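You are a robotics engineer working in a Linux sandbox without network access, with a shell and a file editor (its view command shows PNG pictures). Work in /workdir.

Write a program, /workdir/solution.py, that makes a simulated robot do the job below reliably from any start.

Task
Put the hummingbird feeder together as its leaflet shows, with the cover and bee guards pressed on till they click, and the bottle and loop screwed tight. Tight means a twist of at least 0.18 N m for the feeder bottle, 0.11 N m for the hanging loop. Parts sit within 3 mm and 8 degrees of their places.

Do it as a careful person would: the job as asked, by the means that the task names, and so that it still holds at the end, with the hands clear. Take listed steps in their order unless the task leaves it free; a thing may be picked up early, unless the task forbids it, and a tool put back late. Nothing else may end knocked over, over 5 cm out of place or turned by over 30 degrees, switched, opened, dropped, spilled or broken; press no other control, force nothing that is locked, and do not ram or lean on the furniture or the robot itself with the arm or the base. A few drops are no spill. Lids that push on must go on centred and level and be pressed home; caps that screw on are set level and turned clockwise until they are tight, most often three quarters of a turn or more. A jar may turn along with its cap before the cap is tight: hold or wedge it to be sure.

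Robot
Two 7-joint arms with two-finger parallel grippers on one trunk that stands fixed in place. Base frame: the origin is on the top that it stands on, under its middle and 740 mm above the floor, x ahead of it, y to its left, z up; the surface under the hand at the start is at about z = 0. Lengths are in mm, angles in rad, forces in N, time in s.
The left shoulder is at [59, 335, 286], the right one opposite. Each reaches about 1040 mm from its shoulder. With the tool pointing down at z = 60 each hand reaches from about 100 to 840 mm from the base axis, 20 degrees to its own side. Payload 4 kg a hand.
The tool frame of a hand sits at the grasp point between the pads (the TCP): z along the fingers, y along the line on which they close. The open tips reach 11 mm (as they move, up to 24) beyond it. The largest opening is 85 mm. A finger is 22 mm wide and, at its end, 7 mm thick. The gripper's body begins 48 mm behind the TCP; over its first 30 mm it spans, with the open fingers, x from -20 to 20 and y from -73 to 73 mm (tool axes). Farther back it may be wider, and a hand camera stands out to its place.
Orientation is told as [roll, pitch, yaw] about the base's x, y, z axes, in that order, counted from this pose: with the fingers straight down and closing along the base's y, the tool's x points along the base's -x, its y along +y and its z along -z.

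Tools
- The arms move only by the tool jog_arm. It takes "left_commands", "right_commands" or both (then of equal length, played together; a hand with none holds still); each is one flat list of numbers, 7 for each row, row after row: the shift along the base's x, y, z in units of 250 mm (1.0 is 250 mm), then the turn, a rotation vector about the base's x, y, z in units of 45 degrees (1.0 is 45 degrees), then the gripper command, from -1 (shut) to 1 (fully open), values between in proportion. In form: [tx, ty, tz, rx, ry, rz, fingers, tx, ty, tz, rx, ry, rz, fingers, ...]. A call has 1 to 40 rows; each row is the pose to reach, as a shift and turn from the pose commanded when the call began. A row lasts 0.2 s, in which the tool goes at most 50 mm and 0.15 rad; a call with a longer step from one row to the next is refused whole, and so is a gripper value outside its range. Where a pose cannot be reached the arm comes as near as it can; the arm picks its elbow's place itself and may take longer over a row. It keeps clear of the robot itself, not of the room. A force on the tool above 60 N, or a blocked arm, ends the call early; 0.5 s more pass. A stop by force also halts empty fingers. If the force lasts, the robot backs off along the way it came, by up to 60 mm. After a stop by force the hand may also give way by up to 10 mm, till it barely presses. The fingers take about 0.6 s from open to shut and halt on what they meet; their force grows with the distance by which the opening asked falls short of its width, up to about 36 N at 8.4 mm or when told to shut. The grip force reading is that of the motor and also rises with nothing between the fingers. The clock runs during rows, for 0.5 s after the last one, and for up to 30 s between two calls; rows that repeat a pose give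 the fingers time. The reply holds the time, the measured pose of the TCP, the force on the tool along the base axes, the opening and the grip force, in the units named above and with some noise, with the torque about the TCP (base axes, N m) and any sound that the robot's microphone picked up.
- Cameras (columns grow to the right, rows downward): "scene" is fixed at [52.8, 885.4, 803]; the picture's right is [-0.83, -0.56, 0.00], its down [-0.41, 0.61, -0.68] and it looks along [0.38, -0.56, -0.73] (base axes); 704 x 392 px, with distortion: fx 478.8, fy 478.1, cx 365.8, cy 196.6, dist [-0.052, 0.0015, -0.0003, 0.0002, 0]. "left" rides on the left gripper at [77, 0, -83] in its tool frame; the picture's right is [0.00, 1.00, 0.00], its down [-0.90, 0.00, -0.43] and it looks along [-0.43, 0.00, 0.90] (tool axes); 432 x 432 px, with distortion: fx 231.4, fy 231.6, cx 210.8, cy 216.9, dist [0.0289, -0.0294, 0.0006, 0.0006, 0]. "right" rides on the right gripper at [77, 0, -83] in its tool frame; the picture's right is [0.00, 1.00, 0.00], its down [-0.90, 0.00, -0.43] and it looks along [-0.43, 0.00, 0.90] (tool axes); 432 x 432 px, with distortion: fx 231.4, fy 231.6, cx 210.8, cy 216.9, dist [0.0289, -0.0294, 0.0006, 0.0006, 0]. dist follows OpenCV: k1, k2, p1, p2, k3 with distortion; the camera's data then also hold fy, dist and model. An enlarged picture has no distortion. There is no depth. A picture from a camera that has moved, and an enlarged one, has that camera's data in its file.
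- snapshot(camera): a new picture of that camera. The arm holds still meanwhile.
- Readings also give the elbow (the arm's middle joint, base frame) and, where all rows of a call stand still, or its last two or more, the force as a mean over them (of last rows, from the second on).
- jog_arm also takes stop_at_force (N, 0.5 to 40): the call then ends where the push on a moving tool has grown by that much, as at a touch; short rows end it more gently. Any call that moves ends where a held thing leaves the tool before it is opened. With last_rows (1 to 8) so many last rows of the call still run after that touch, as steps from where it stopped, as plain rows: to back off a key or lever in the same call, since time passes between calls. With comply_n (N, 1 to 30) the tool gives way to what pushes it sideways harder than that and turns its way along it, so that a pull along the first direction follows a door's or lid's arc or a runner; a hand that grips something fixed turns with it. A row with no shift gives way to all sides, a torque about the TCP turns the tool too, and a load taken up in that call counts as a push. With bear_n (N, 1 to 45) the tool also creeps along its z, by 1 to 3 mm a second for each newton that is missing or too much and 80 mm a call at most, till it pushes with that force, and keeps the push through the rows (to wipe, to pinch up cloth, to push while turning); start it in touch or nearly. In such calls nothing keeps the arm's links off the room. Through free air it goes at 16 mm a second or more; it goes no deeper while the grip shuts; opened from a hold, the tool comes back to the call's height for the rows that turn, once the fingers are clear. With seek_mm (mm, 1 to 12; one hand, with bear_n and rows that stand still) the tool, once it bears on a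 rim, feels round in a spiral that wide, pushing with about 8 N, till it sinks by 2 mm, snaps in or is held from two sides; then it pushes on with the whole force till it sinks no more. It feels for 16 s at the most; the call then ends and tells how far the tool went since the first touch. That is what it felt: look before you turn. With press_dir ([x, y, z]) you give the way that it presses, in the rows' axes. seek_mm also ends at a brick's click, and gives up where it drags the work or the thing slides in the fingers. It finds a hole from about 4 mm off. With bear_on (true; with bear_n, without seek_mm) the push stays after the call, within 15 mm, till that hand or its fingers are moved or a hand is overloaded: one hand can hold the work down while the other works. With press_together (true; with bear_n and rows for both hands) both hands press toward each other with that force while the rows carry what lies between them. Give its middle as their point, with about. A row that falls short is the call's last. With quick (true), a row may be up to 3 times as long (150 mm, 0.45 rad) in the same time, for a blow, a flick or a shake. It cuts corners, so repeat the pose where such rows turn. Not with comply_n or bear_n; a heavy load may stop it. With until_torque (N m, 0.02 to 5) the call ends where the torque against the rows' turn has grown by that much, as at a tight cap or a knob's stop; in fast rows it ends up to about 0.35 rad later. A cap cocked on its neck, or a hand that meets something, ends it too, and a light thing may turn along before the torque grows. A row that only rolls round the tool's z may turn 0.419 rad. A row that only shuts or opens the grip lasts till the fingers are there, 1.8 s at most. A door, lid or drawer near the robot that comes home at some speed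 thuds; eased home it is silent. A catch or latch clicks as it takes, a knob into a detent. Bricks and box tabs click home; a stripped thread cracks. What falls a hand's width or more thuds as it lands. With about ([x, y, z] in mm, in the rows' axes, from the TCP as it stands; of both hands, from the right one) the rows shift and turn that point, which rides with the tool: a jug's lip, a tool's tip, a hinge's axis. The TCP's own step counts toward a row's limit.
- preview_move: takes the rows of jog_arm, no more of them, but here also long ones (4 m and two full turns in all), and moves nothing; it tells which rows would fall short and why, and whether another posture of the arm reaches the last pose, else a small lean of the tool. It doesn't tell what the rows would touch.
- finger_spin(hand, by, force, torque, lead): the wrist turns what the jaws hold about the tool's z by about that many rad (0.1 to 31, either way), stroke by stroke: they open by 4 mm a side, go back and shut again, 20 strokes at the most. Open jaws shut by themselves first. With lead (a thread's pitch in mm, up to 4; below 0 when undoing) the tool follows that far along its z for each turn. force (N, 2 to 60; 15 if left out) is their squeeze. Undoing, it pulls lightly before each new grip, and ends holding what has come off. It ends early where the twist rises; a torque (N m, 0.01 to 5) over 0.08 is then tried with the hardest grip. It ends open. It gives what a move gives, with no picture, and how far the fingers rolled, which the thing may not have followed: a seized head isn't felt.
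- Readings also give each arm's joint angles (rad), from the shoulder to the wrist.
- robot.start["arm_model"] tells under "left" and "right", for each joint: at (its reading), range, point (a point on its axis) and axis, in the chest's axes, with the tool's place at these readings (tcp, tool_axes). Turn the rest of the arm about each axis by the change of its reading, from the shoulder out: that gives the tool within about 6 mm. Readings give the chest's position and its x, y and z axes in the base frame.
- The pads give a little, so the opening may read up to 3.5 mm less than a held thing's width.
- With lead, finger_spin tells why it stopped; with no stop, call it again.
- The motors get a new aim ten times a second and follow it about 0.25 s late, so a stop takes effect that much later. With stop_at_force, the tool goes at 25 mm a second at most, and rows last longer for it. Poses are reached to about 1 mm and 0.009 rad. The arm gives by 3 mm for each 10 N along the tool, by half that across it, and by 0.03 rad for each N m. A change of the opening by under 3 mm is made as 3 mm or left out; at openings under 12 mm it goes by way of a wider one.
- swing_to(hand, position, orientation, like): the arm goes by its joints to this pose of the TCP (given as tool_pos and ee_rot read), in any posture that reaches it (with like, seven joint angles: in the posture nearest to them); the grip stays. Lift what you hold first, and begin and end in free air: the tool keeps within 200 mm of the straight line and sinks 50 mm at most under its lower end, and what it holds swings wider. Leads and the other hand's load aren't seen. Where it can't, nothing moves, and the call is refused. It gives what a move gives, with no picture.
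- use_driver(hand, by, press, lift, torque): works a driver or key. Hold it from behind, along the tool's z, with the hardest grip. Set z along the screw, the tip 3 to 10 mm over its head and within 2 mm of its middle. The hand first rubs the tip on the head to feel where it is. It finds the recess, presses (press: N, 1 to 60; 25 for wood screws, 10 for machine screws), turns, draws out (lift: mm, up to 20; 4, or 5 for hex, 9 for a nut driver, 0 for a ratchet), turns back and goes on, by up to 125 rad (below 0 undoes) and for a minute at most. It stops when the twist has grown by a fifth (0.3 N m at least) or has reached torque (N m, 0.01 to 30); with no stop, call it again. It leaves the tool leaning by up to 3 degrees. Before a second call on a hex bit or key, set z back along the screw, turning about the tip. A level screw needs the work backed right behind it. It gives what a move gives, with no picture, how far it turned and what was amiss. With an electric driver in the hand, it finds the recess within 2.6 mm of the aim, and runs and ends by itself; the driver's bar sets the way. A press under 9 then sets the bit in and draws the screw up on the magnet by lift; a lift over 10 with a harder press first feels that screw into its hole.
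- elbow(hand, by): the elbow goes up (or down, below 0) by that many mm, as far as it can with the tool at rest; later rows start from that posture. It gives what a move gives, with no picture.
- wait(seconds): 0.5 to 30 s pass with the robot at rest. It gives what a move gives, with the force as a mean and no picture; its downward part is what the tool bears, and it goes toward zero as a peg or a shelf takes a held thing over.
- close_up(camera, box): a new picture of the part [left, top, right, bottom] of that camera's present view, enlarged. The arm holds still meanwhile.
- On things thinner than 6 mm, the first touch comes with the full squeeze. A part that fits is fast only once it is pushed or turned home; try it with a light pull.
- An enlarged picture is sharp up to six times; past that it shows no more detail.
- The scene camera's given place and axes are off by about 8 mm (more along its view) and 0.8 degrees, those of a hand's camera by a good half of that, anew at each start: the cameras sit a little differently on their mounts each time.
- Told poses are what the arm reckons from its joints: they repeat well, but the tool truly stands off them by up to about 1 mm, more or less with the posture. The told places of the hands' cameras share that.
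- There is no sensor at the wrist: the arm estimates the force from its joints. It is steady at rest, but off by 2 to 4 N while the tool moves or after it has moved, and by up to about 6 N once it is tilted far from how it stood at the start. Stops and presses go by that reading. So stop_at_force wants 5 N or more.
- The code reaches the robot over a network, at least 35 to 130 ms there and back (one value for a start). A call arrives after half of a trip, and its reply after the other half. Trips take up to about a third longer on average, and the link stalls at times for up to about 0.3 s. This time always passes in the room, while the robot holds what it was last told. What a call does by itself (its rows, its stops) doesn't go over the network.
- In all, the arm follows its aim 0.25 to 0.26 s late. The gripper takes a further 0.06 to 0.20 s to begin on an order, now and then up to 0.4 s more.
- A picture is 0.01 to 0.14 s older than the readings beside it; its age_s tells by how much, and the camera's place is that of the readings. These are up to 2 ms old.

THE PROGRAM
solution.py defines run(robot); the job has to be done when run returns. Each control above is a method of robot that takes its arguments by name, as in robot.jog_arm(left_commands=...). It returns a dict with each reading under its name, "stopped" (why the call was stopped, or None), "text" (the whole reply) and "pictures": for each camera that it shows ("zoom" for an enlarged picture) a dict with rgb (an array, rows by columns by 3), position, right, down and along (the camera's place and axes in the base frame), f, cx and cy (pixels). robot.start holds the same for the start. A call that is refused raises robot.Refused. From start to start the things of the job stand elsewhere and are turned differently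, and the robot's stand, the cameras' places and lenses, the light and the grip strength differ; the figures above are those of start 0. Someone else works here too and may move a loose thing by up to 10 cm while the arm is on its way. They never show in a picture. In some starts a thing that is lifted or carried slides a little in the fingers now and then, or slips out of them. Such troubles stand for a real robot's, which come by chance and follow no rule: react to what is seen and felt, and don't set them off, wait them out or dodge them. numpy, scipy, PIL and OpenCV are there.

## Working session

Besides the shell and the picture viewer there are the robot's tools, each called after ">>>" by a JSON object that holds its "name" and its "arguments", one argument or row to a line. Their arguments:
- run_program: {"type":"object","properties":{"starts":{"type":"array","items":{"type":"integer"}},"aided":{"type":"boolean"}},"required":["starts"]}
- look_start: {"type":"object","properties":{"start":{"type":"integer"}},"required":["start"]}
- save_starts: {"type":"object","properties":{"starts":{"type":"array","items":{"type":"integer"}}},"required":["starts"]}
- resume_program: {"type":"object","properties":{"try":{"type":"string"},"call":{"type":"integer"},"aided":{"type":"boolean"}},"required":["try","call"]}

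Start 0 reads:
t: 0.0
left_tool_pos: [500.4, 561.7, 252.0]
left_ee_rot: [0.0, 0.0, 0.0]
left_force: [0.0, 0.0, 0.0]
left_moment: [0.0, 0.0, 0.0]
left_finger_gap: 85.2
left_gripper_force: 0.0
left_joint angles: [-0.136, 0.524, 0.576, 1.405, -0.286, 1.297, -2.414]
left_elbow: [270.9, 364.9, 648.0]
right_tool_pos: [376.3, 0.5, 286.5]
right_ee_rot: [0.002, -0.002, 0.0]
right_force: [0.0, 0.0, 0.0]
right_moment: [0.0, 0.0, 0.0]
right_finger_gap: 85.2
right_gripper_force: 0.0
right_joint angles: [0.794, 0.374, -0.014, 1.461, 0.005, 1.306, 2.332]
right_elbow: [170.9, -224.1, 678.0]
chest position: [-0.1, 0.1, 285.8]
chest axes: [[1.0, 0.0, 0.0], [0.0, 1.0, 0.0], [0.0, 0.0, 1.0]]
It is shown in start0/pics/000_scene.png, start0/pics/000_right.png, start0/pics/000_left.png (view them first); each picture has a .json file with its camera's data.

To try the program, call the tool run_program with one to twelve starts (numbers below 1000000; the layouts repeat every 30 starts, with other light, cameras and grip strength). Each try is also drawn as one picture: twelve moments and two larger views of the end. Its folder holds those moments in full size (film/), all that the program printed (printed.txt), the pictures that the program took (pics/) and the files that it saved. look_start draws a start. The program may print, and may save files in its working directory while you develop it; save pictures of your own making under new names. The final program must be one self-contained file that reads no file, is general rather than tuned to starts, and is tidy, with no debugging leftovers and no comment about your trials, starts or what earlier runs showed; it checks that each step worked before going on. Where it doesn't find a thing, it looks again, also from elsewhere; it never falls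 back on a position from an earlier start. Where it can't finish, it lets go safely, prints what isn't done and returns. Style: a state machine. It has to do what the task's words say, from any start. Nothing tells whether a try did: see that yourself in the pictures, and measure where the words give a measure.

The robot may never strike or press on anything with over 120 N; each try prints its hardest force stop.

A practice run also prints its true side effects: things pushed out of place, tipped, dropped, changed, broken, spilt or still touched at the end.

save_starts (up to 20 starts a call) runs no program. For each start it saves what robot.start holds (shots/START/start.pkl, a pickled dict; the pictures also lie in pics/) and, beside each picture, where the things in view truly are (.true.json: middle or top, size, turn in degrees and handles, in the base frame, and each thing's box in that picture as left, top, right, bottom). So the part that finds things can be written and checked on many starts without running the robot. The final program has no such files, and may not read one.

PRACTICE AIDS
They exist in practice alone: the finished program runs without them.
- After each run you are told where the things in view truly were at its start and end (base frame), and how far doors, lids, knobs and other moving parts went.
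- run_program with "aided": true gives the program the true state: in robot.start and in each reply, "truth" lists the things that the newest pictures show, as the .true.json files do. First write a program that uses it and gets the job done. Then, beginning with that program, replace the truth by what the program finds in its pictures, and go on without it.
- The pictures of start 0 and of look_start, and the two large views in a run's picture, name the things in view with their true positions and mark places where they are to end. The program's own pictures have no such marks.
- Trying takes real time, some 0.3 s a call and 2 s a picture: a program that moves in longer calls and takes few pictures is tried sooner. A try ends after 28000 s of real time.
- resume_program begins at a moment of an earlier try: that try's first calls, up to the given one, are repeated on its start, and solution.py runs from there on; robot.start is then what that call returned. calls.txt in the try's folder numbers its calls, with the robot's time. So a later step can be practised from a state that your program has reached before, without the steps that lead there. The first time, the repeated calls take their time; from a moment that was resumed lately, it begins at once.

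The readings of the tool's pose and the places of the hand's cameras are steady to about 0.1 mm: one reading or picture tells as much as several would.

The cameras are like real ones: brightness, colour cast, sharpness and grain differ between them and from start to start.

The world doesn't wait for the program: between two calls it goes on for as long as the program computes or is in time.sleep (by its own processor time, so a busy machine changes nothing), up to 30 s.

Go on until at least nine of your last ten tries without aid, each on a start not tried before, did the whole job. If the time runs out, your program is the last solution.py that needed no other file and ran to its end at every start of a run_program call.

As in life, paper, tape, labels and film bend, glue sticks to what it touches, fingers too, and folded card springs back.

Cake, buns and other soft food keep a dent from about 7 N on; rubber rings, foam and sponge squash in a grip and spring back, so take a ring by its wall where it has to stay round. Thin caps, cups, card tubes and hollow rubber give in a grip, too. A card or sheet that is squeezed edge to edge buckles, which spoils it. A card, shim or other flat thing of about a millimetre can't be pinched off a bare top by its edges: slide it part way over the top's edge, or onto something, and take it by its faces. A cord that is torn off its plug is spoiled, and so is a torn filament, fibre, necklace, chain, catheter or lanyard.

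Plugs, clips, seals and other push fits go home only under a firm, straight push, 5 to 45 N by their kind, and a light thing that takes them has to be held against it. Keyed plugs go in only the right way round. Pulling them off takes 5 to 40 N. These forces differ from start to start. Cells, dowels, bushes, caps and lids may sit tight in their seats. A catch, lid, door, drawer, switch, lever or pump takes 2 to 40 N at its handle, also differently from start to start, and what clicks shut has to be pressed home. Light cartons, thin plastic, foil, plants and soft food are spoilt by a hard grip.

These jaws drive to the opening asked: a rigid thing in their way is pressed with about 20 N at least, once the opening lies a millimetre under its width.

```bash
cd /workdir; ls -laR . | head -50; cat start0/pics/*.json; nproc; free -g; python3 -V; pip list 2>/dev/null
```

```text
.:
total 16
drwxr-xr-x  4 agent agent 4096 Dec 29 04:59 .
drwxr-xr-x 22 root  root  4096 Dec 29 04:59 ..
drwxr-xr-x  2 agent agent 4096 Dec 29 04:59 pics
drwxr-xr-x  3 agent agent 4096 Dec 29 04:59 start0

./pics:
total 8
drwxr-xr-x 2 agent agent 4096 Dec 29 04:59 .
drwxr-xr-x 4 agent agent 4096 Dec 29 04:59 ..

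./start0:
total 12
drwxr-xr-x 3 agent agent 4096 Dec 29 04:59 .
drwxr-xr-x 4 agent agent 4096 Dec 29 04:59 ..
drwxr-xr-x 2 agent agent 4096 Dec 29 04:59 pics

./start0/pics:
total 992
drwxr-xr-x 2 agent agent   4096 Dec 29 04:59 .
drwxr-xr-x 3 agent agent   4096 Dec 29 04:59 ..
-rw-r--r-- 1 agent agent    259 Jan  1  1970 000_left.json
-rw-r--r-- 1 agent agent 270710 Jan  1  1970 000_left.png
-rw-r--r-- 1 agent agent    270 Jan  1  1970 000_right.json
-rw-r--r-- 1 agent agent 252672 Jan  1  1970 000_right.png
-rw-r--r-- 1 agent agent    269 Jan  1  1970 000_scene.json
-rw-r--r-- 1 agent agent 466474 Jan  1  1970 000_scene.png
{"position": [423.5, 562.4, 334.7], "right": [-0.0, 1.0, -0.0], "down": [0.903, -0.0, 0.4296], "along": [0.4296, -0.0, -0.903], "f": 231.4, "cx": 210.8, "cy": 216.9, "fy": 231.6, "dist": [0.0289, -0.0294, 0.0006, 0.0006, 0], "model": "radial", "age_s": 0.098}{"position": [299.0, -0.5, 368.6], "right": [-0.0005, 1.0, 0.0014], "down": [0.9022, -0.0002, 0.4312], "along": [0.4312, 0.0015, -0.9022], "f": 231.4, "cx": 210.8, "cy": 216.9, "fy": 231.6, "dist": [0.0289, -0.0294, 0.0006, 0.0006, 0], "model": "radial", "age_s": 0.089}{"position": [52.8, 885.4, 803.0], "right": [-0.8293, -0.5588, 0.0], "down": [-0.4097, 0.6081, -0.68], "along": [0.38, -0.5639, -0.7332], "f": 478.8, "cx": 365.8, "cy": 196.6, "fy": 478.1, "dist": [-0.052, 0.0015, -0.0003, 0.0002, 0], "model": "radial", "age_s": 0.084}2
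               total        used        free      shared  buff/cache   available
Mem:               3           0           3           0           0           3
Swap:              0           0           0
Python 3.13.15
```

View /workdir/start0/pics/000_scene.png

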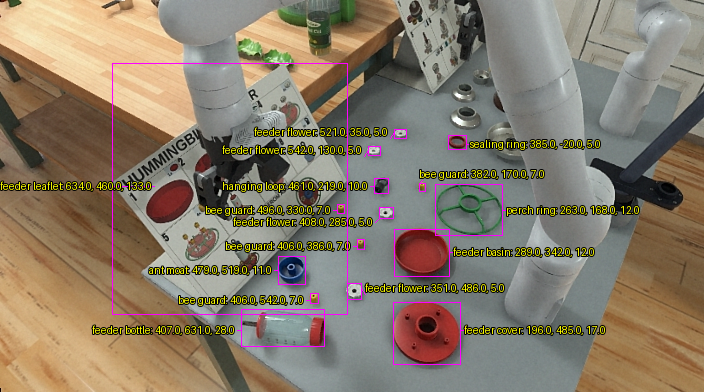

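View /workdir/start0/pics/000_right.png

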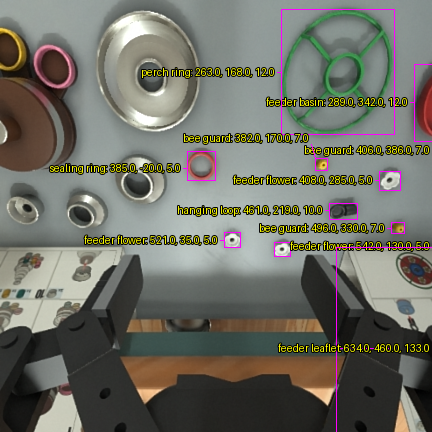

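View /workdir/start0/pics/000_left.png

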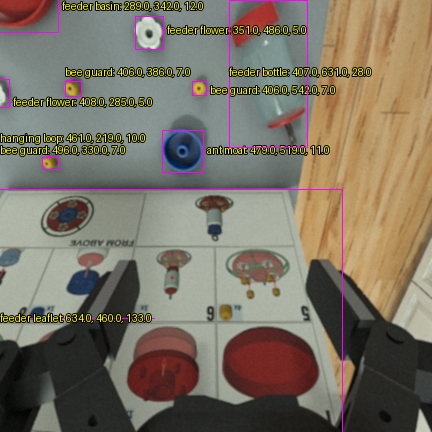

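>>> {"name": "save_starts", "arguments": {
  "starts": [0,1,2,3,4,5,6,7,8,9,10,11,12,13,14,15,16,17,18,19]
}}

```text
shots/0: start.pkl, pics/000_scene.true.json, pics/000_right.true.json, pics/000_left.true.json
shots/1: start.pkl, pics/000_scene.true.json, pics/000_right.true.json, pics/000_left.true.json
shots/2: start.pkl, pics/000_scene.true.json, pics/000_right.true.json, pics/000_left.true.json
shots/3: start.pkl, pics/000_scene.true.json, pics/000_right.true.json, pics/000_left.true.json
shots/4: start.pkl, pics/000_scene.true.json, pics/000_right.true.json, pics/000_left.true.json
shots/5: start.pkl, pics/000_scene.true.json, pics/000_right.true.json, pics/000_left.true.json
shots/6: start.pkl, pics/000_scene.true.json, pics/000_right.true.json, pics/000_left.true.json
shots/7: start.pkl, pics/000_scene.true.json, pics/000_right.true.json, pics/000_left.true.json
shots/8: start.pkl, pics/000_scene.true.json, pics/000_right.true.json, pics/000_left.true.json
shots/9: start.pkl, pics/000_scene.true.json, pics/000_right.true.json, pics/000_left.true.json
shots/10: start.pkl, pics/000_scene.true.json, pics/000_right.true.json, pics/000_left.true.json
shots/11: start.pkl, pics/000_scene.true.json, pics/000_right.true.json, pics/000_left.true.json
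shots/12: start.pkl, pics/000_scene.true.json, pics/000_right.true.json, pics/000_left.true.json
shots/13: start.pkl, pics/000_scene.true.json, pics/000_right.true.json, pics/000_left.true.json
shots/14: start.pkl, pics/000_scene.true.json, pics/000_right.true.json, pics/000_left.true.json
shots/15: start.pkl, pics/000_scene.true.json, pics/000_right.true.json, pics/000_left.true.json
shots/16: start.pkl, pics/000_scene.true.json, pics/000_right.true.json, pics/000_left.true.json
shots/17: start.pkl, pics/000_scene.true.json, pics/000_right.true.json, pics/000_left.true.json
shots/18: start.pkl, pics/000_scene.true.json, pics/000_right.true.json, pics/000_left.true.json
shots/19: start.pkl, pics/000_scene.true.json, pics/000_right.true.json, pics/000_left.true.json
```

```bash
cd /workdir; ls -R shots | head -30; cat shots/0/pics/*scene*.true.json; python3 -c "
import numpy, scipy, cv2, PIL; print(numpy.__version__, scipy.__version__, cv2.__version__, PIL.__version__)
import importlib
for m in ['matplotlib','sklearn','torch','skimage','numba']:
    try: importlib.import_module(m); print(m,'ok')
    except Exception as e: print(m,'no')
"; which gcc g++ cc
```

```text
shots:
0
1
10
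11
12
13
14
15
16
17
18
19
2
3
4
5
6
7
8
9

shots/0:
pics
start.pkl

shots/0/pics:
000_left.json
000_left.png
000_left.true.json
{"time_s": 0.0, "things": [{"name": "feeder basin", "centre": [289.0, 342.0, 12.0], "size": [110.0, 110.0, 24.0], "yaw": -92.0, "tilt": 0, "foot_top_z": [0.0, 24.0], "box": [394, 229, 449, 276]}, {"name": "perch ring", "centre": [263.0, 168.0, 12.0], "size": [149.0, 149.0, 24.0], "yaw": -84.0, "tilt": 0, "foot_top_z": [0.0, 24.0], "box": [435, 184, 502, 235]}, {"name": "feeder flower", "centre": [351.0, 486.0, 5.0], "size": [30.0, 30.0, 10.0], "yaw": -149.0, "tilt": 0, "foot_top_z": [0.0, 10.0], "box": [347, 283, 361, 299]}, {"name": "feeder flower", "centre": [408.0, 285.0, 5.0], "size": [30.0, 30.0, 10.0], "yaw": -116.0, "tilt": 0, "foot_top_z": [0.0, 10.0], "box": [379, 207, 393, 218]}, {"name": "feeder flower", "centre": [521.0, 35.0, 5.0], "size": [30.0, 30.0, 10.0], "yaw": 140.0, "tilt": 0, "foot_top_z": [0.0, 10.0], "box": [394, 129, 406, 138]}, {"name": "feeder flower", "centre": [542.0, 130.0, 5.0], "size": [30.0, 30.0, 10.0], "yaw": 59.0, "tilt": 0, "foot_top_z": [0.0, 10.0], "box": [368, 146, 380, 155]}, {"name": "ant moat", "centre": [479.0, 519.0, 11.0], "size": [51.0, 54.0, 22.0], "yaw": -110.0, "tilt": 0, "foot_top_z": [0.0, 22.0], "box": [278, 256, 305, 284]}, {"name": "feeder cover", "centre": [196.0, 485.0, 17.0], "size": [118.0, 118.0, 33.0], "yaw": -93.0, "tilt": 0, "foot_top_z": [0.0, 33.0], "box": [393, 302, 460, 364]}, {"name": "bee guard", "centre": [406.0, 542.0, 7.0], "size": [15.0, 15.0, 14.0], "yaw": 133.0, "tilt": 0, "foot_top_z": [0.0, 14.0], "box": [310, 293, 318, 303]}, {"name": "bee guard", "centre": [406.0, 386.0, 7.0], "size": [15.0, 15.0, 14.0], "yaw": -103.0, "tilt": 0, "foot_top_z": [0.0, 14.0], "box": [357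, 239, 364, 249]}, {"name": "bee guard", "centre": [496.0, 330.0, 7.0], "size": [15.0, 15.0, 14.0], "yaw": 160.0, "tilt": 0, "foot_top_z": [0.0, 14.0], "box": [337, 204, 344, 213]}, {"name": "bee guard", "centre": [382.0, 170.0, 7.0], "size": [15.0, 15.0, 14.0], "yaw": -14.0, "tilt": 0, "foot_top_z": [0.0, 14.0], "box": [419, 183, 425, 191]}, {"name": "feeder bottle", "centre": [407.0, 631.0, 28.0], "size": [56.0, 56.0, 145.0], "yaw": 27.0, "tilt": 90, "foot_top_z": [0.0, 56.0], "box": [241, 309, 324, 346]}, {"name": "hanging loop", "centre": [461.0, 219.0, 10.0], "size": [30.0, 20.0, 43.0], "yaw": 10.0, "tilt": 90, "foot_top_z": [0.0, 20.0], "box": [374, 178, 388, 193]}, {"name": "feeder leaflet", "centre": [634.0, 460.0, 133.0], "size": [420.0, 193.0, 265.0], "yaw": -90.0, "tilt": 0, "foot_top_z": [0.0, 265.0], "box": [112, 63, 347, 314]}, {"name": "sealing ring", "centre": [385.0, -20.0, 5.0], "size": [42.0, 44.0, 10.0], "yaw": -90.0, "tilt": 0, "foot_top_z": [0.0, 10.0], "box": [448, 135, 466, 149]}]}2.3.5 1.16.1 4.12.0 12.3.0
matplotlib no
sklearn no
torch no
skimage no
numba nowhich: no gcc in (/usr/local/sbin:/usr/local/bin:/usr/sbin:/usr/bin:/sbin:/bin)
which: no g++ in (/usr/local/sbin:/usr/local/bin:/usr/sbin:/usr/bin:/sbin:/bin)
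which: no cc in (/usr/local/sbin:/usr/local/bin:/usr/sbin:/usr/bin:/sbin:/bin)
```

>>> {"name": "save_starts", "arguments": {
  "starts": [20,21,22,23,24,25,26,27,28,29,30,31,32,33,34,35,36,37,38,39]
}}

```text
shots/20: start.pkl, pics/000_scene.true.json, pics/000_right.true.json, pics/000_left.true.json
shots/21: start.pkl, pics/000_scene.true.json, pics/000_right.true.json, pics/000_left.true.json
shots/22: start.pkl, pics/000_scene.true.json, pics/000_right.true.json, pics/000_left.true.json
shots/23: start.pkl, pics/000_scene.true.json, pics/000_right.true.json, pics/000_left.true.json
shots/24: start.pkl, pics/000_scene.true.json, pics/000_right.true.json, pics/000_left.true.json
shots/25: start.pkl, pics/000_scene.true.json, pics/000_right.true.json, pics/000_left.true.json
shots/26: start.pkl, pics/000_scene.true.json, pics/000_right.true.json, pics/000_left.true.json
shots/27: start.pkl, pics/000_scene.true.json, pics/000_right.true.json, pics/000_left.true.json
shots/28: start.pkl, pics/000_scene.true.json, pics/000_right.true.json, pics/000_left.true.json
shots/29: start.pkl, pics/000_scene.true.json, pics/000_right.true.json, pics/000_left.true.json
shots/30: start.pkl, pics/000_scene.true.json, pics/000_right.true.json, pics/000_left.true.json
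shots/31: start.pkl, pics/000_scene.true.json, pics/000_right.true.json, pics/000_left.true.json
shots/32: start.pkl, pics/000_scene.true.json, pics/000_right.true.json, pics/000_left.true.json
shots/33: start.pkl, pics/000_scene.true.json, pics/000_right.true.json, pics/000_left.true.json
shots/34: start.pkl, pics/000_scene.true.json, pics/000_right.true.json, pics/000_left.true.json
shots/35: start.pkl, pics/000_scene.true.json, pics/000_right.true.json, pics/000_left.true.json
shots/36: start.pkl, pics/000_scene.true.json, pics/000_right.true.json, pics/000_left.true.json
shots/37: start.pkl, pics/000_scene.true.json, pics/000_right.true.json, pics/000_left.true.json
shots/38: start.pkl, pics/000_scene.true.json, pics/000_right.true.json, pics/000_left.true.json
shots/39: start.pkl, pics/000_scene.true.json, pics/000_right.true.json, pics/000_left.true.json
```

```bash
cd /workdir; mkdir -p dev; cat > dev/mont.py <<'E'
import pickle,cv2,numpy as np,sys
for k in range(4):
    ims=[]
    for s in range(k*8,k*8+8):
        try: d=pickle.load(open(f'shots/{s}/start.pkl','rb'))
        except: ims.append(np.zeros((392,704,3),np.uint8)); continue
        im=np.ascontiguousarray(d['pictures']['scene']['rgb'][:,:,::-1]); cv2.putText(im,str(s),(5,25),0,1,(0,255,255),2); ims.append(im)
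    cv2.imwrite(f'dev/m{k}.png',np.vstack([np.hstack(ims[i:i+2]) for i in range(0,8,2)]))
d=pickle.load(open('shots/0/start.pkl','rb'))
for k,v in d.items():
    if k!='pictures': print(k,repr(v))
print({k:{a:(b if a!='rgb' else b.shape) for a,b in v.items()} for k,v in d['pictures'].items()})
E
python3 dev/mont.py
```

```text
stopped None
text 't: 0.0\nleft_tool_pos: [500.4, 561.7, 252.0]\nleft_ee_rot: [0.0, 0.0, 0.0]\nleft_force: [0.0, 0.0, 0.0]\nleft_moment: [0.0, 0.0, 0.0]\nleft_finger_gap: 85.2\nleft_gripper_force: 0.0\nleft_joint angles: [-0.136, 0.524, 0.576, 1.405, -0.286, 1.297, -2.414]\nleft_elbow: [270.9, 364.9, 648.0]\nright_tool_pos: [376.3, 0.5, 286.5]\nright_ee_rot: [0.002, -0.002, 0.0]\nright_force: [0.0, 0.0, 0.0]\nright_moment: [0.0, 0.0, 0.0]\nright_finger_gap: 85.2\nright_gripper_force: 0.0\nright_joint angles: [0.794, 0.374, -0.014, 1.461, 0.005, 1.306, 2.332]\nright_elbow: [170.9, -224.1, 678.0]\nchest position: [-0.1, 0.1, 285.8]\nchest axes: [[1.0, 0.0, 0.0], [0.0, 1.0, 0.0], [0.0, 0.0, 1.0]]'
t 0.0
left_tool_pos [500.4, 561.7, 252.0]
left_ee_rot [0.0, 0.0, 0.0]
left_force [0.0, 0.0, 0.0]
left_moment [0.0, 0.0, 0.0]
left_finger_gap 85.2
left_gripper_force 0.0
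left_joint angles [-0.136, 0.524, 0.576, 1.405, -0.286, 1.297, -2.414]
left_elbow [270.9, 364.9, 648.0]
right_tool_pos [376.3, 0.5, 286.5]
right_ee_rot [0.002, -0.002, 0.0]
right_force [0.0, 0.0, 0.0]
right_moment [0.0, 0.0, 0.0]
right_finger_gap 85.2
right_gripper_force 0.0
right_joint angles [0.794, 0.374, -0.014, 1.461, 0.005, 1.306, 2.332]
right_elbow [170.9, -224.1, 678.0]
chest position [-0.1, 0.1, 285.8]
chest axes [[1.0, 0.0, 0.0], [0.0, 1.0, 0.0], [0.0, 0.0, 1.0]]
arm_model {'left': {'at': [-0.13648, 0.52447, 0.57596, 1.40412, -0.28711, 1.29695, -2.41344], 'range': [[-3.05433, 3.05433], [-2.19911, 2.19911], [-3.05433, 3.05433], [0.03491, 2.53073], [-3.05433, 3.05433], [-2.04204, 2.04204], [-3.05433, 3.05433]], 'point': [[60.0, 330.0, -128.3], [59.3, 335.3, 0.0], [162.8, 356.0, 182.1], [270.8, 365.4, 362.5], [424.3, 494.1, 304.4], [500.5, 561.8, 275.7], [500.6, 561.7, 108.3]], 'axis': [[0.0, 0.0, -1.0], [-0.136, 0.9907, 0.0], [0.4961, 0.0681, 0.8656], [-0.5811, 0.7668, 0.2727], [0.7185, 0.6407, -0.2705], [-0.6655, 0.7464, 0.0001], [-0.0001, 0.0001, -1.0]], 'slides': [False, False, False, False, False, False, False], 'tcp': [500.6, 561.7, -33.8], 'tool_axes': [[-1.0, -0.0001, 0.0001], [-0.0001, 1.0, 0.0001], [-0.0001, 0.0001, -1.0]]}, 'right': {'at': [0.79465, 0.37315, -0.01449, 1.46067, 0.00559, 1.30533, 2.33263], 'range': [[-3.05433, 3.05433], [-2.19911, 2.19911], [-3.05433, 3.05433], [0.03491, 2.53073], [-3.05433, 3.05433], [-2.04204, 2.04204], [-3.05433, 3.05433]], 'point': [[60.0, -330.0, -128.3], [63.8, -333.8, 0.0], [122.1, -283.5, 195.9], [171.2, -224.4, 391.9], [305.4, -74.3, 337.7], [375.9, -0.1, 310.2], [376.1, 0.3, 142.7]], 'axis': [[0.0, 0.0, 1.0], [-0.7137, 0.7005, 0.0], [-0.2553, -0.2601, -0.9312], [-0.723, 0.6908, 0.0053], [-0.6661, -0.6991, 0.2599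], [-0.724, 0.6898, -0.0002], [-0.0018, -0.0016, 1.0]], 'slides': [False, False, False, False, False, False, False], 'tcp': [376.3, 0.5, 0.7], 'tool_axes': [[-1.0, -0.0006, -0.0018], [-0.0006, 1.0, 0.0016], [0.0018, 0.0016, -1.0]]}}
{'scene': {'position': array([ 52.8, 885.4, 803. ]), 'right': array([-0.8293, -0.5588,  0.    ]), 'down': array([-0.4097,  0.6081, -0.68  ]), 'along': array([ 0.38  , -0.5639, -0.7332]), 'f': 478.8, 'cx': 365.8, 'cy': 196.6, 'fy': 478.1, 'dist': array([-0.052 ,  0.0015, -0.0003,  0.0002,  0.    ]), 'model': 'radial', 'age_s': 0.084, 'rgb': (392, 704, 3)}, 'right': {'position': array([299. ,  -0.5, 368.6]), 'right': array([-5.0e-04,  1.0e+00,  1.4e-03]), 'down': array([ 9.022e-01, -2.000e-04,  4.312e-01]), 'along': array([ 0.4312,  0.0015, -0.9022]), 'f': 231.4, 'cx': 210.8, 'cy': 216.9, 'fy': 231.6, 'dist': array([ 0.0289, -0.0294,  0.0006,  0.0006,  0.    ]), 'model': 'radial', 'age_s': 0.089, 'rgb': (432, 432, 3)}, 'left': {'position': array([423.5, 562.4, 334.7]), 'right': array([-0.,  1., -0.]), 'down': array([ 0.903 , -0.    ,  0.4296]), 'along': array([ 0.4296, -0.    , -0.903 ]), 'f': 231.4, 'cx': 210.8, 'cy': 216.9, 'fy': 231.6, 'dist': array([ 0.0289, -0.0294,  0.0006,  0.0006,  0.    ]), 'model': 'radial', 'age_s': 0.098, 'rgb': (432, 432, 3)}}
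```

View /workdir/dev/m0.png

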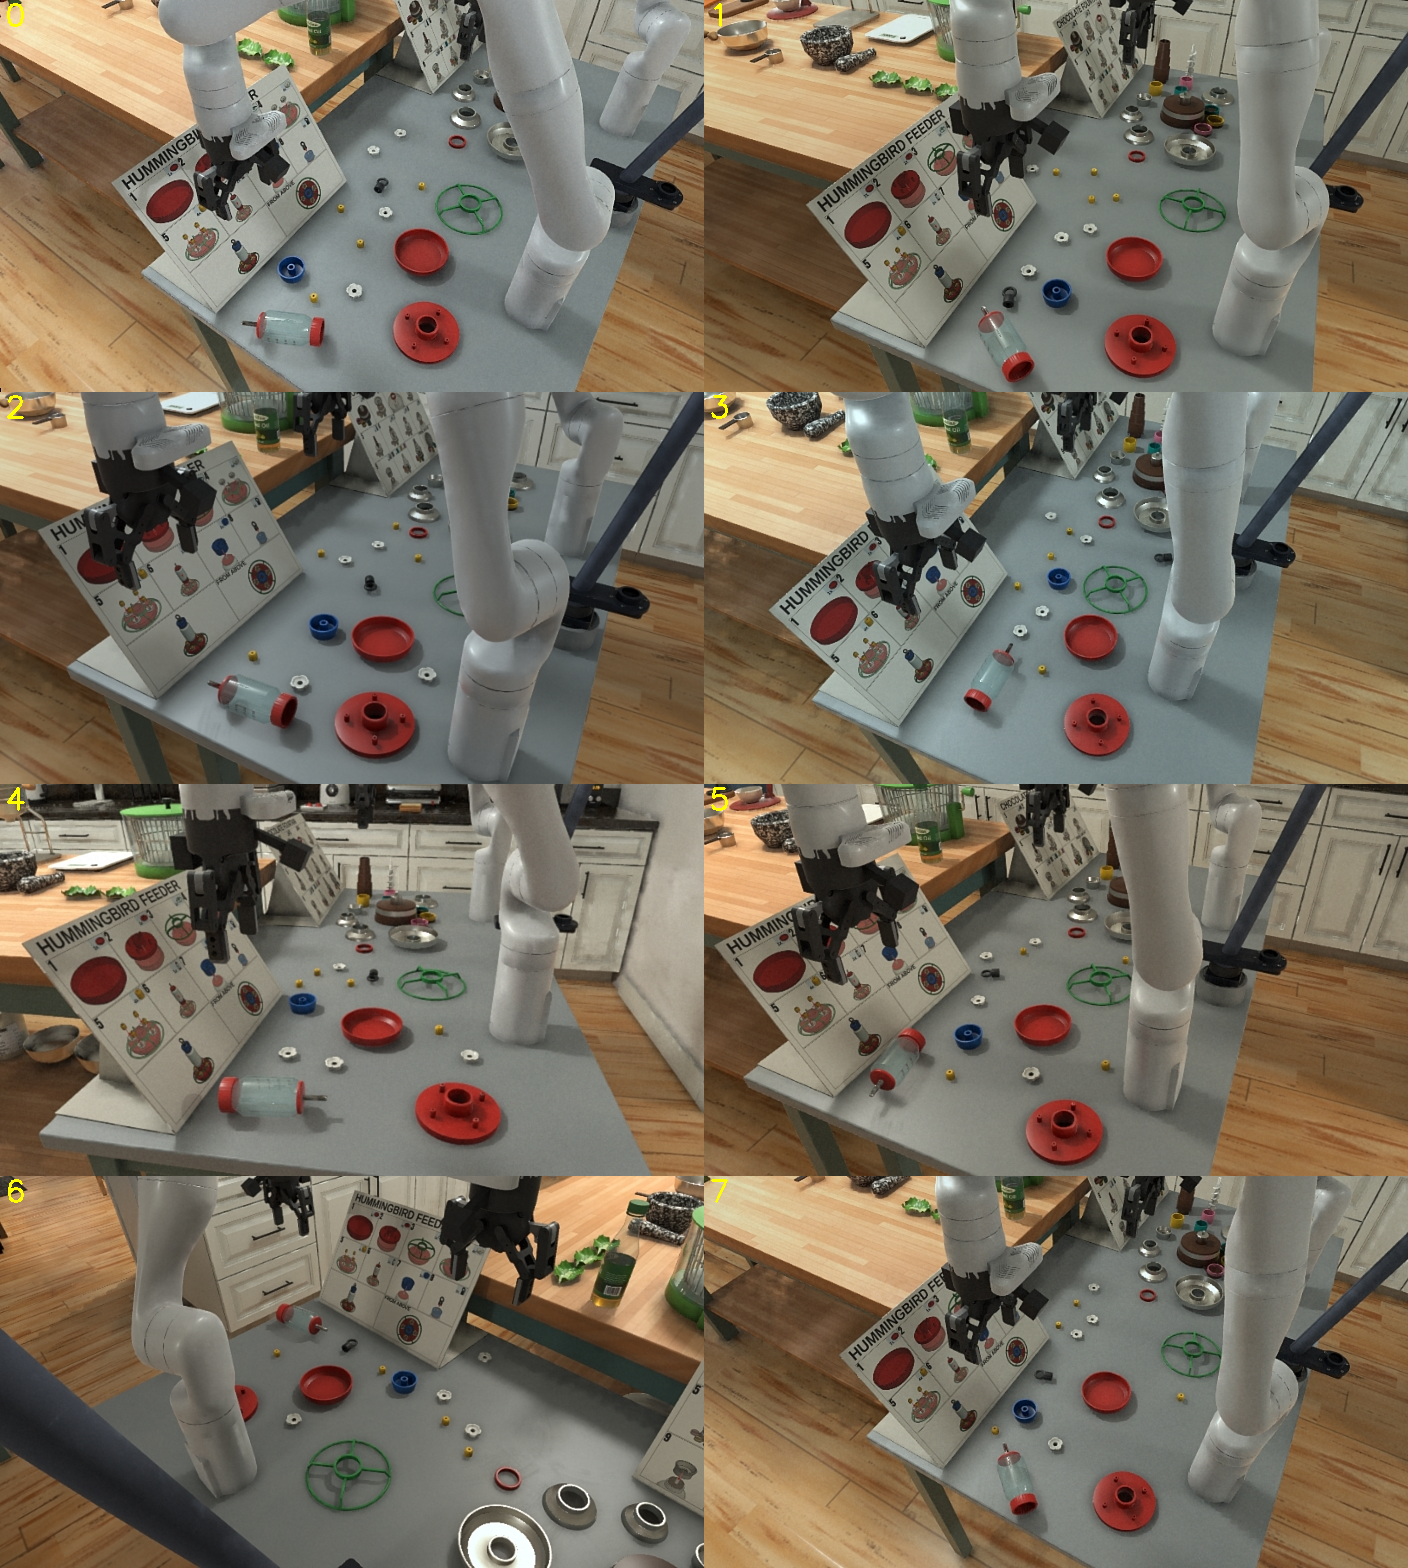

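View /workdir/dev/m1.png

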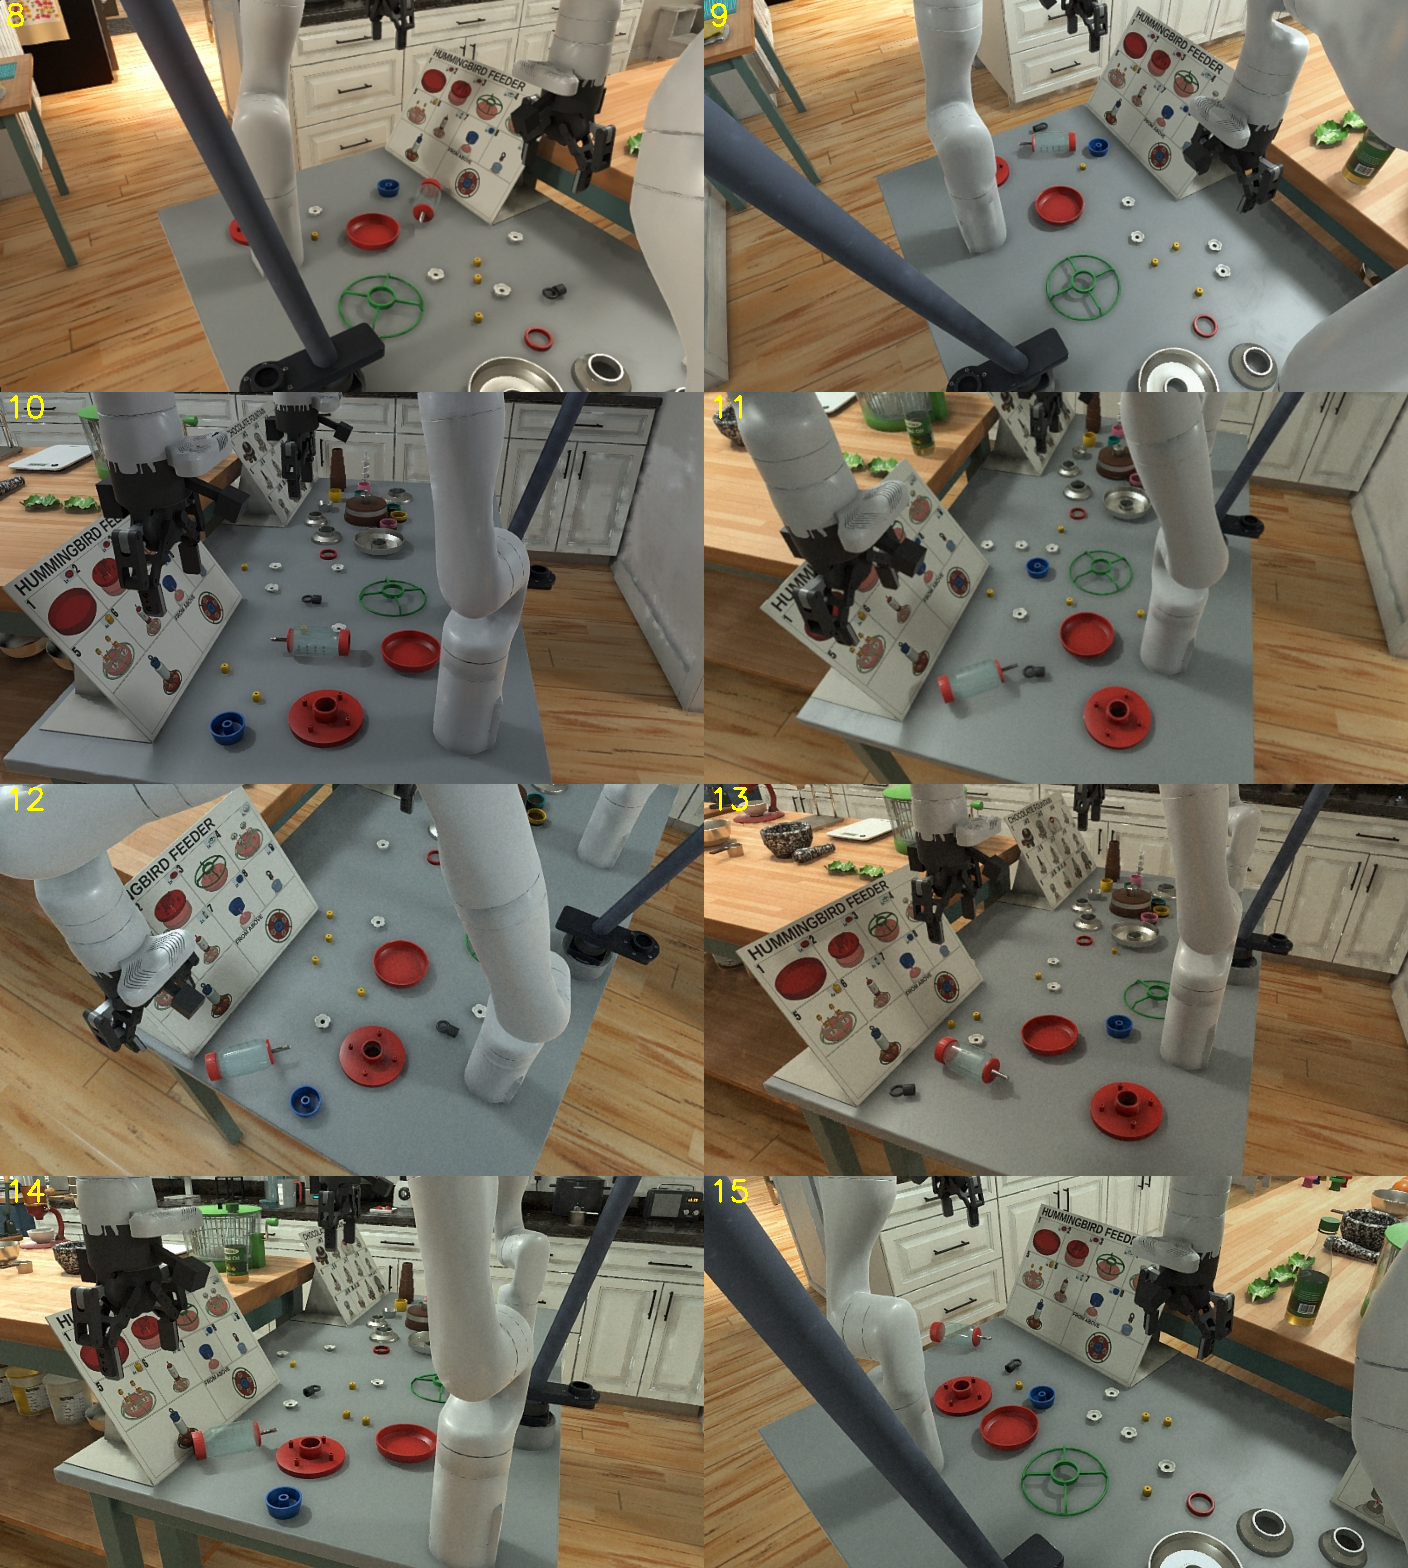

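```bash
cd /workdir; cat > dev/tr.py <<'E'
import json,glob,collections,pickle
def truth(s):
    out=[]
    for c in ['scene','left','right']:
        for t in json.load(open(f'/workdir/shots/{s}/pics/000_{c}.true.json'))['things']:
            if not any(o['name']==t['name'] and o['centre']==t['centre'] for o in out): out.append(t)
    return out
if __name__=='__main__':
  for s in range(40):
    T=truth(s); d=pickle.load(open(f'/workdir/shots/{s}/start.pkl','rb'))
    c=collections.Counter(t['name'] for t in T)
    print(s,len(T),d['left_tool_pos'],d['right_tool_pos'],d['pictures']['scene']['position'],c['feeder flower'],c['bee guard'],[ (t['name'][-6:],[int(x) for x in t['centre'][:2]],int(t['yaw'])) for t in T if t['name'] in('feeder basin','feeder bottle','feeder leaflet')])
  S=collections.defaultdict(list)
  for s in range(40):
    for t in truth(s): S[t['name']].append(t)
  import numpy as np
  for n,l in S.items():
    C=np.array([t['centre'] for t in l])
    print(n,len(l),C.min(0),C.max(0),collections.Counter((tuple(t['size']),t['tilt']) for t in l))
E
python3 dev/tr.py
```

```text
0 16 [500.4, 561.7, 252.0] [376.3, 0.5, 286.5] [ 52.8 885.4 803. ] 4 4 [(' basin', [289, 342], -92), ('bottle', [407, 631], 27), ('eaflet', [634, 460], -90)]
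1 16 [420.8, 464.7, 301.4] [375.9, 8.0, 334.8] [131.7 915.2 702.5] 4 4 [(' basin', [278, 245], -95), ('bottle', [422, 515], -35), ('eaflet', [634, 360], -90)]
2 16 [444.5, 469.3, 284.8] [453.2, 79.4, 309.5] [  2.2 807.6 595.2] 4 4 [(' basin', [284, 186], -97), ('bottle', [398, 416], 3), ('eaflet', [634, 260], -90)]
3 16 [402.7, 517.4, 321.6] [372.9, 53.7, 311.8] [ 66.  835.8 780.2] 4 4 [(' basin', [239, 306], 95), ('bottle', [376, 462], -90), ('eaflet', [585, 408], -91)]
4 16 [453.1, 600.4, 262.1] [375.6, 26.1, 324.4] [ 224.5 1102.9  460.6] 4 4 [(' basin', [317, 371], -143), ('bottle', [425, 597], -175), ('eaflet', [627, 447], -93)]
5 16 [385.5, 550.8, 314.5] [373.4, 46.8, 316.2] [-57.  939.1 640.3] 4 4 [(' basin', [295, 261], -78), ('bottle', [477, 476], 100), ('eaflet', [635, 348], -91)]
6 16 [441.8, 608.5, 259.4] [369.5, 71.2, 346.2] [ -85.  -181.7  619.4] 4 4 [(' basin', [319, 373], -75), ('bottle', [425, 582], -79), ('eaflet', [631, 456], -91)]
7 16 [443.2, 460.0, 331.8] [370.8, 64.6, 339.7] [112.8 806.  809.2] 4 4 [(' basin', [335, 245], -59), ('bottle', [398, 518], -41), ('eaflet', [634, 360], -90)]
8 16 [402.0, 481.1, 343.0] [376.2, 5.2, 264.2] [-161.2 -367.9  607.1] 4 4 [(' basin', [252, 299], -90), ('bottle', [394, 309], -136)]
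9 16 [392.2, 482.6, 304.8] [375.4, 28.0, 272.8] [ -42.8 -254.3  752.3] 4 4 [(' basin', [236, 313], -117), ('bottle', [304, 507], 153), ('eaflet', [584, 410], -90)]
10 16 [409.0, 457.9, 310.1] [374.9, 27.6, 275.6] [130.2 926.6 604.1] 4 4 [(' basin', [153, 158], 39), ('bottle', [338, 171], 4), ('eaflet', [622, 216], -89)]
11 16 [427.4, 602.2, 336.5] [373.6, 47.7, 279.9] [104.5 878.3 745.9] 4 4 [(' basin', [217, 331], -97), ('bottle', [380, 486], -142)]
12 16 [449.0, 603.9, 298.1] [374.3, 42.4, 293.5] [ 64.9 754.6 864.6] 4 4 [(' basin', [310, 202], -87), ('bottle', [440, 519], -133), ('eaflet', [634, 360], -90)]
13 16 [428.4, 491.4, 275.9] [376.3, 1.4, 325.4] [  36.9 1034.7  592.7] 4 4 [(' basin', [312, 392], -71), ('bottle', [396, 527], 171), ('eaflet', [634, 460], -90)]
14 16 [424.8, 460.7, 276.1] [375.6, -19.0, 331.9] [ 10.  883.7 493.3] 4 4 [(' basin', [196, 122], -5), ('bottle', [472, 231], -136), ('eaflet', [634, 160], -90)]
15 16 [386.1, 594.3, 301.7] [373.7, 42.8, 251.7] [-157.3 -261.6  631.8] 4 4 [(' basin', [228, 277], 88), ('bottle', [344, 590], -58)]
16 16 [421.5, 554.0, 293.1] [376.1, 8.0, 333.3] [-117.5 -265.9  938.5] 4 4 [(' basin', [220, 91], -77), ('bottle', [410, 361], -99), ('eaflet', [577, 178], -91)]
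17 16 [443.7, 607.8, 284.8] [375.4, 22.0, 241.4] [  2.9 962.  634.1] 4 3 [(' basin', [325, 328], 166), ('bottle', [418, 475], 155)]
18 16 [445.3, 312.5, 296.0] [368.5, -77.4, 335.3] [  21.5    2.3 1048.5] 4 4 [(' basin', [173, 43], -94), ('bottle', [215, 195], 91), ('eaflet', [637, 154], -90)]
19 16 [441.8, 493.3, 287.1] [375.7, 16.0, 302.9] [ 168.1 1005.1  693.1] 4 4 [(' basin', [246, 367], 179), ('bottle', [445, 582], -81), ('eaflet', [634, 460], -90)]
20 16 [476.4, 619.2, 268.2] [371.9, 57.7, 267.4] [ -86.6 -302.6  933. ] 4 4 [(' basin', [268, 171], -70), ('bottle', [409, 412], 118), ('eaflet', [584, 260], -90)]
21 16 [439.6, 576.9, 319.2] [376.3, 3.5, 335.9] [-354.6 -449.5  362.5] 4 4 [(' basin', [259, 183], -91), ('bottle', [369, 290], -159)]
22 16 [435.5, 544.1, 248.6] [375.9, 9.3, 268.1] [-289.2 -244.7  705.3] 4 4 [(' basin', [213, 275], -180), ('bottle', [413, 507], -105), ('eaflet', [584, 360], -90)]
23 16 [475.3, 528.6, 324.2] [375.5, 25.6, 340.7] [-72.7 726.  861.3] 4 4 [(' basin', [251, 413], -95), ('bottle', [385, 589], 90), ('eaflet', [589, 499], -90)]
24 16 [490.0, 555.8, 290.1] [373.6, 43.9, 260.3] [ -58.7 -111.6  880.7] 4 4 [(' basin', [185, 337], -99), ('bottle', [371, 501], 91), ('eaflet', [633, 447], -88)]
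25 16 [484.3, 531.2, 283.2] [372.8, 50.1, 258.8] [ -97.8 -246.4  769.2] 4 4 [(' basin', [201, 343], -68), ('bottle', [400, 410], -139), ('eaflet', [584, 410], -90)]
26 16 [426.5, 619.6, 254.8] [370.6, 65.9, 269.0] [-232.8 -364.   620.8] 4 4 [(' basin', [232, 211], 78), ('bottle', [241, 467], -14), ('eaflet', [584, 310], -90)]
27 16 [395.8, 557.0, 327.2] [372.6, 53.4, 236.1] [ 169.9 1142.6  408.3] 4 4 [(' basin', [315, 372], -110), ('bottle', [475, 515], -138)]
28 16 [426.6, 485.9, 313.2] [372.5, 55.7, 301.2] [ 34.7 850.5 798.7] 4 4 [(' basin', [306, 252], -99), ('bottle', [461, 495], -114), ('eaflet', [634, 360], -90)]
29 16 [506.2, 570.3, 251.0] [371.7, 56.3, 331.6] [-36.8 951.  588.5] 3 4 [(' basin', [233, 216], -89), ('bottle', [348, 501], 107), ('eaflet', [584, 310], -90)]
30 16 [428.3, 618.7, 291.6] [376.1, 11.8, 329.8] [-159.4 -207.4  657.3] 4 4 [(' basin', [289, 342], -92), ('bottle', [407, 631], 27), ('eaflet', [634, 460], -90)]
31 16 [396.0, 478.5, 341.0] [375.5, 24.1, 319.0] [-84.8 715.5 785.5] 4 4 [(' basin', [278, 245], -95), ('bottle', [422, 515], -35), ('eaflet', [634, 360], -90)]
32 16 [437.0, 523.9, 314.6] [369.9, 68.6, 329.1] [116.1 873.7 638.3] 4 4 [(' basin', [284, 186], -97), ('bottle', [398, 416], 3), ('eaflet', [634, 260], -90)]
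33 16 [468.4, 499.8, 337.5] [374.9, 33.7, 303.2] [-176.2 -372.3  583.4] 4 4 [(' basin', [239, 306], 95), ('bottle', [376, 462], -90), ('eaflet', [585, 408], -91)]
34 16 [419.0, 624.9, 269.6] [374.7, 32.6, 299.1] [ 37.2 213.7 943.2] 4 4 [(' basin', [317, 371], -143), ('bottle', [425, 597], -175), ('eaflet', [627, 447], -93)]
35 16 [475.1, 528.5, 303.5] [373.9, 41.8, 308.6] [102.9 829.1 825.8] 4 4 [(' basin', [295, 261], -78), ('bottle', [477, 476], 100), ('eaflet', [635, 348], -91)]
36 16 [470.9, 559.7, 237.2] [374.7, 35.2, 338.0] [ -53.1 -323.   405. ] 4 4 [(' basin', [319, 373], -75), ('bottle', [425, 582], -79), ('eaflet', [631, 456], -91)]
37 16 [472.9, 531.1, 279.8] [376.4, 1.2, 269.7] [162.4 783.9 841.8] 4 4 [(' basin', [335, 245], -59), ('bottle', [398, 518], -41), ('eaflet', [634, 360], -90)]
38 16 [473.1, 522.6, 290.3] [375.9, 1.5, 325.1] [-188.3 -283.4  690.1] 4 4 [(' basin', [252, 299], -90), ('bottle', [394, 309], -136), ('eaflet', [584, 410], -90)]
39 16 [396.8, 566.6, 306.4] [373.4, 45.7, 337.1] [ 51.8 745.8 864.6] 4 4 [(' basin', [236, 313], -117), ('bottle', [304, 507], 153), ('eaflet', [584, 410], -90)]
feeder basin 40 [153.  43.  12.] [335. 413.  12.] Counter({((110.0, 110.0, 24.0), 0): 40})
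perch ring 40 [ 127. -187.   12.] [263. 206.  12.] Counter({((149.0, 149.0, 24.0), 0): 40})
feeder flower 159 [ 102. -279.    5.] [634. 605.   5.] Counter({((30.0, 30.0, 10.0), 0): 159})
ant moat 40 [ 85. 132.  11.] [479. 661.  11.] Counter({((51.0, 54.0, 22.0), 0): 40})
feeder cover 40 [ 60. 206.  17.] [342. 568.  17.] Counter({((118.0, 118.0, 33.0), 0): 40})
bee guard 159 [ 111. -222.    7.] [569. 548.   7.] Counter({((15.0, 15.0, 14.0), 0): 159})
feeder bottle 40 [215. 171.  28.] [477. 631.  28.] Counter({((56.0, 56.0, 145.0), 90): 40})
hanging loop 40 [ 58. -29.  10.] [498. 623.  10.] Counter({((30.0, 20.0, 43.0), 90): 40})
feeder leaflet 34 [577. 154. 133.] [637. 499. 133.] Counter({((420.0, 193.0, 265.0), 0): 34})
sealing ring 37 [ 335. -320.    5.] [385.  30.   5.] Counter({((42.0, 44.0, 10.0), 0): 37})
salad oil bottle 1 [ 770. -170.  259.] [ 770. -170.  259.] Counter({((56.0, 56.0, 198.0), 0): 1})
medium fountain tier 5 [ 360. -170.   14.] [ 410. -120.   14.] Counter({((86.0, 86.0, 27.0), 0): 5})
lid 4 [ 720. -220.  354.] [720. -20. 354.] Counter({((32.0, 32.0, 16.0), 0): 4})
fountain bowl 1 [265. -85.  14.] [265. -85.  14.] Counter({((132.0, 132.0, 28.0), 0): 1})
```

```bash
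cd /workdir; cat > solution.py <<'E'
import numpy as np, json, time
def run(robot):
    print(json.dumps(robot.start.get('truth'))[:6000])
    print([k for k in dir(robot) if not k.startswith('_')])
    for box in ([100,15,345,265],[100,60,200,160],[160,30,260,130],[110,130,210,230],[190,100,290,200],[160,220,260,320],[220,160,320,260]):
        pass
    r=robot.close_up(camera='scene',box=[50,60,300,330])
    print(r['text']); print({k:{a:(b if a!='rgb' else b.shape) for a,b in v.items()} for k,v in r['pictures'].items()})
    for box in ([60,150,160,250],[110,110,200,200],[160,90,240,170],[190,70,270,150],[90,210,170,290],[140,170,220,250],[180,145,250,215],[205,120,275,190],[140,225,220,305],[200,165,290,245]):
        robot.close_up(camera='scene',box=box)
E
```

```text
(no output)
```

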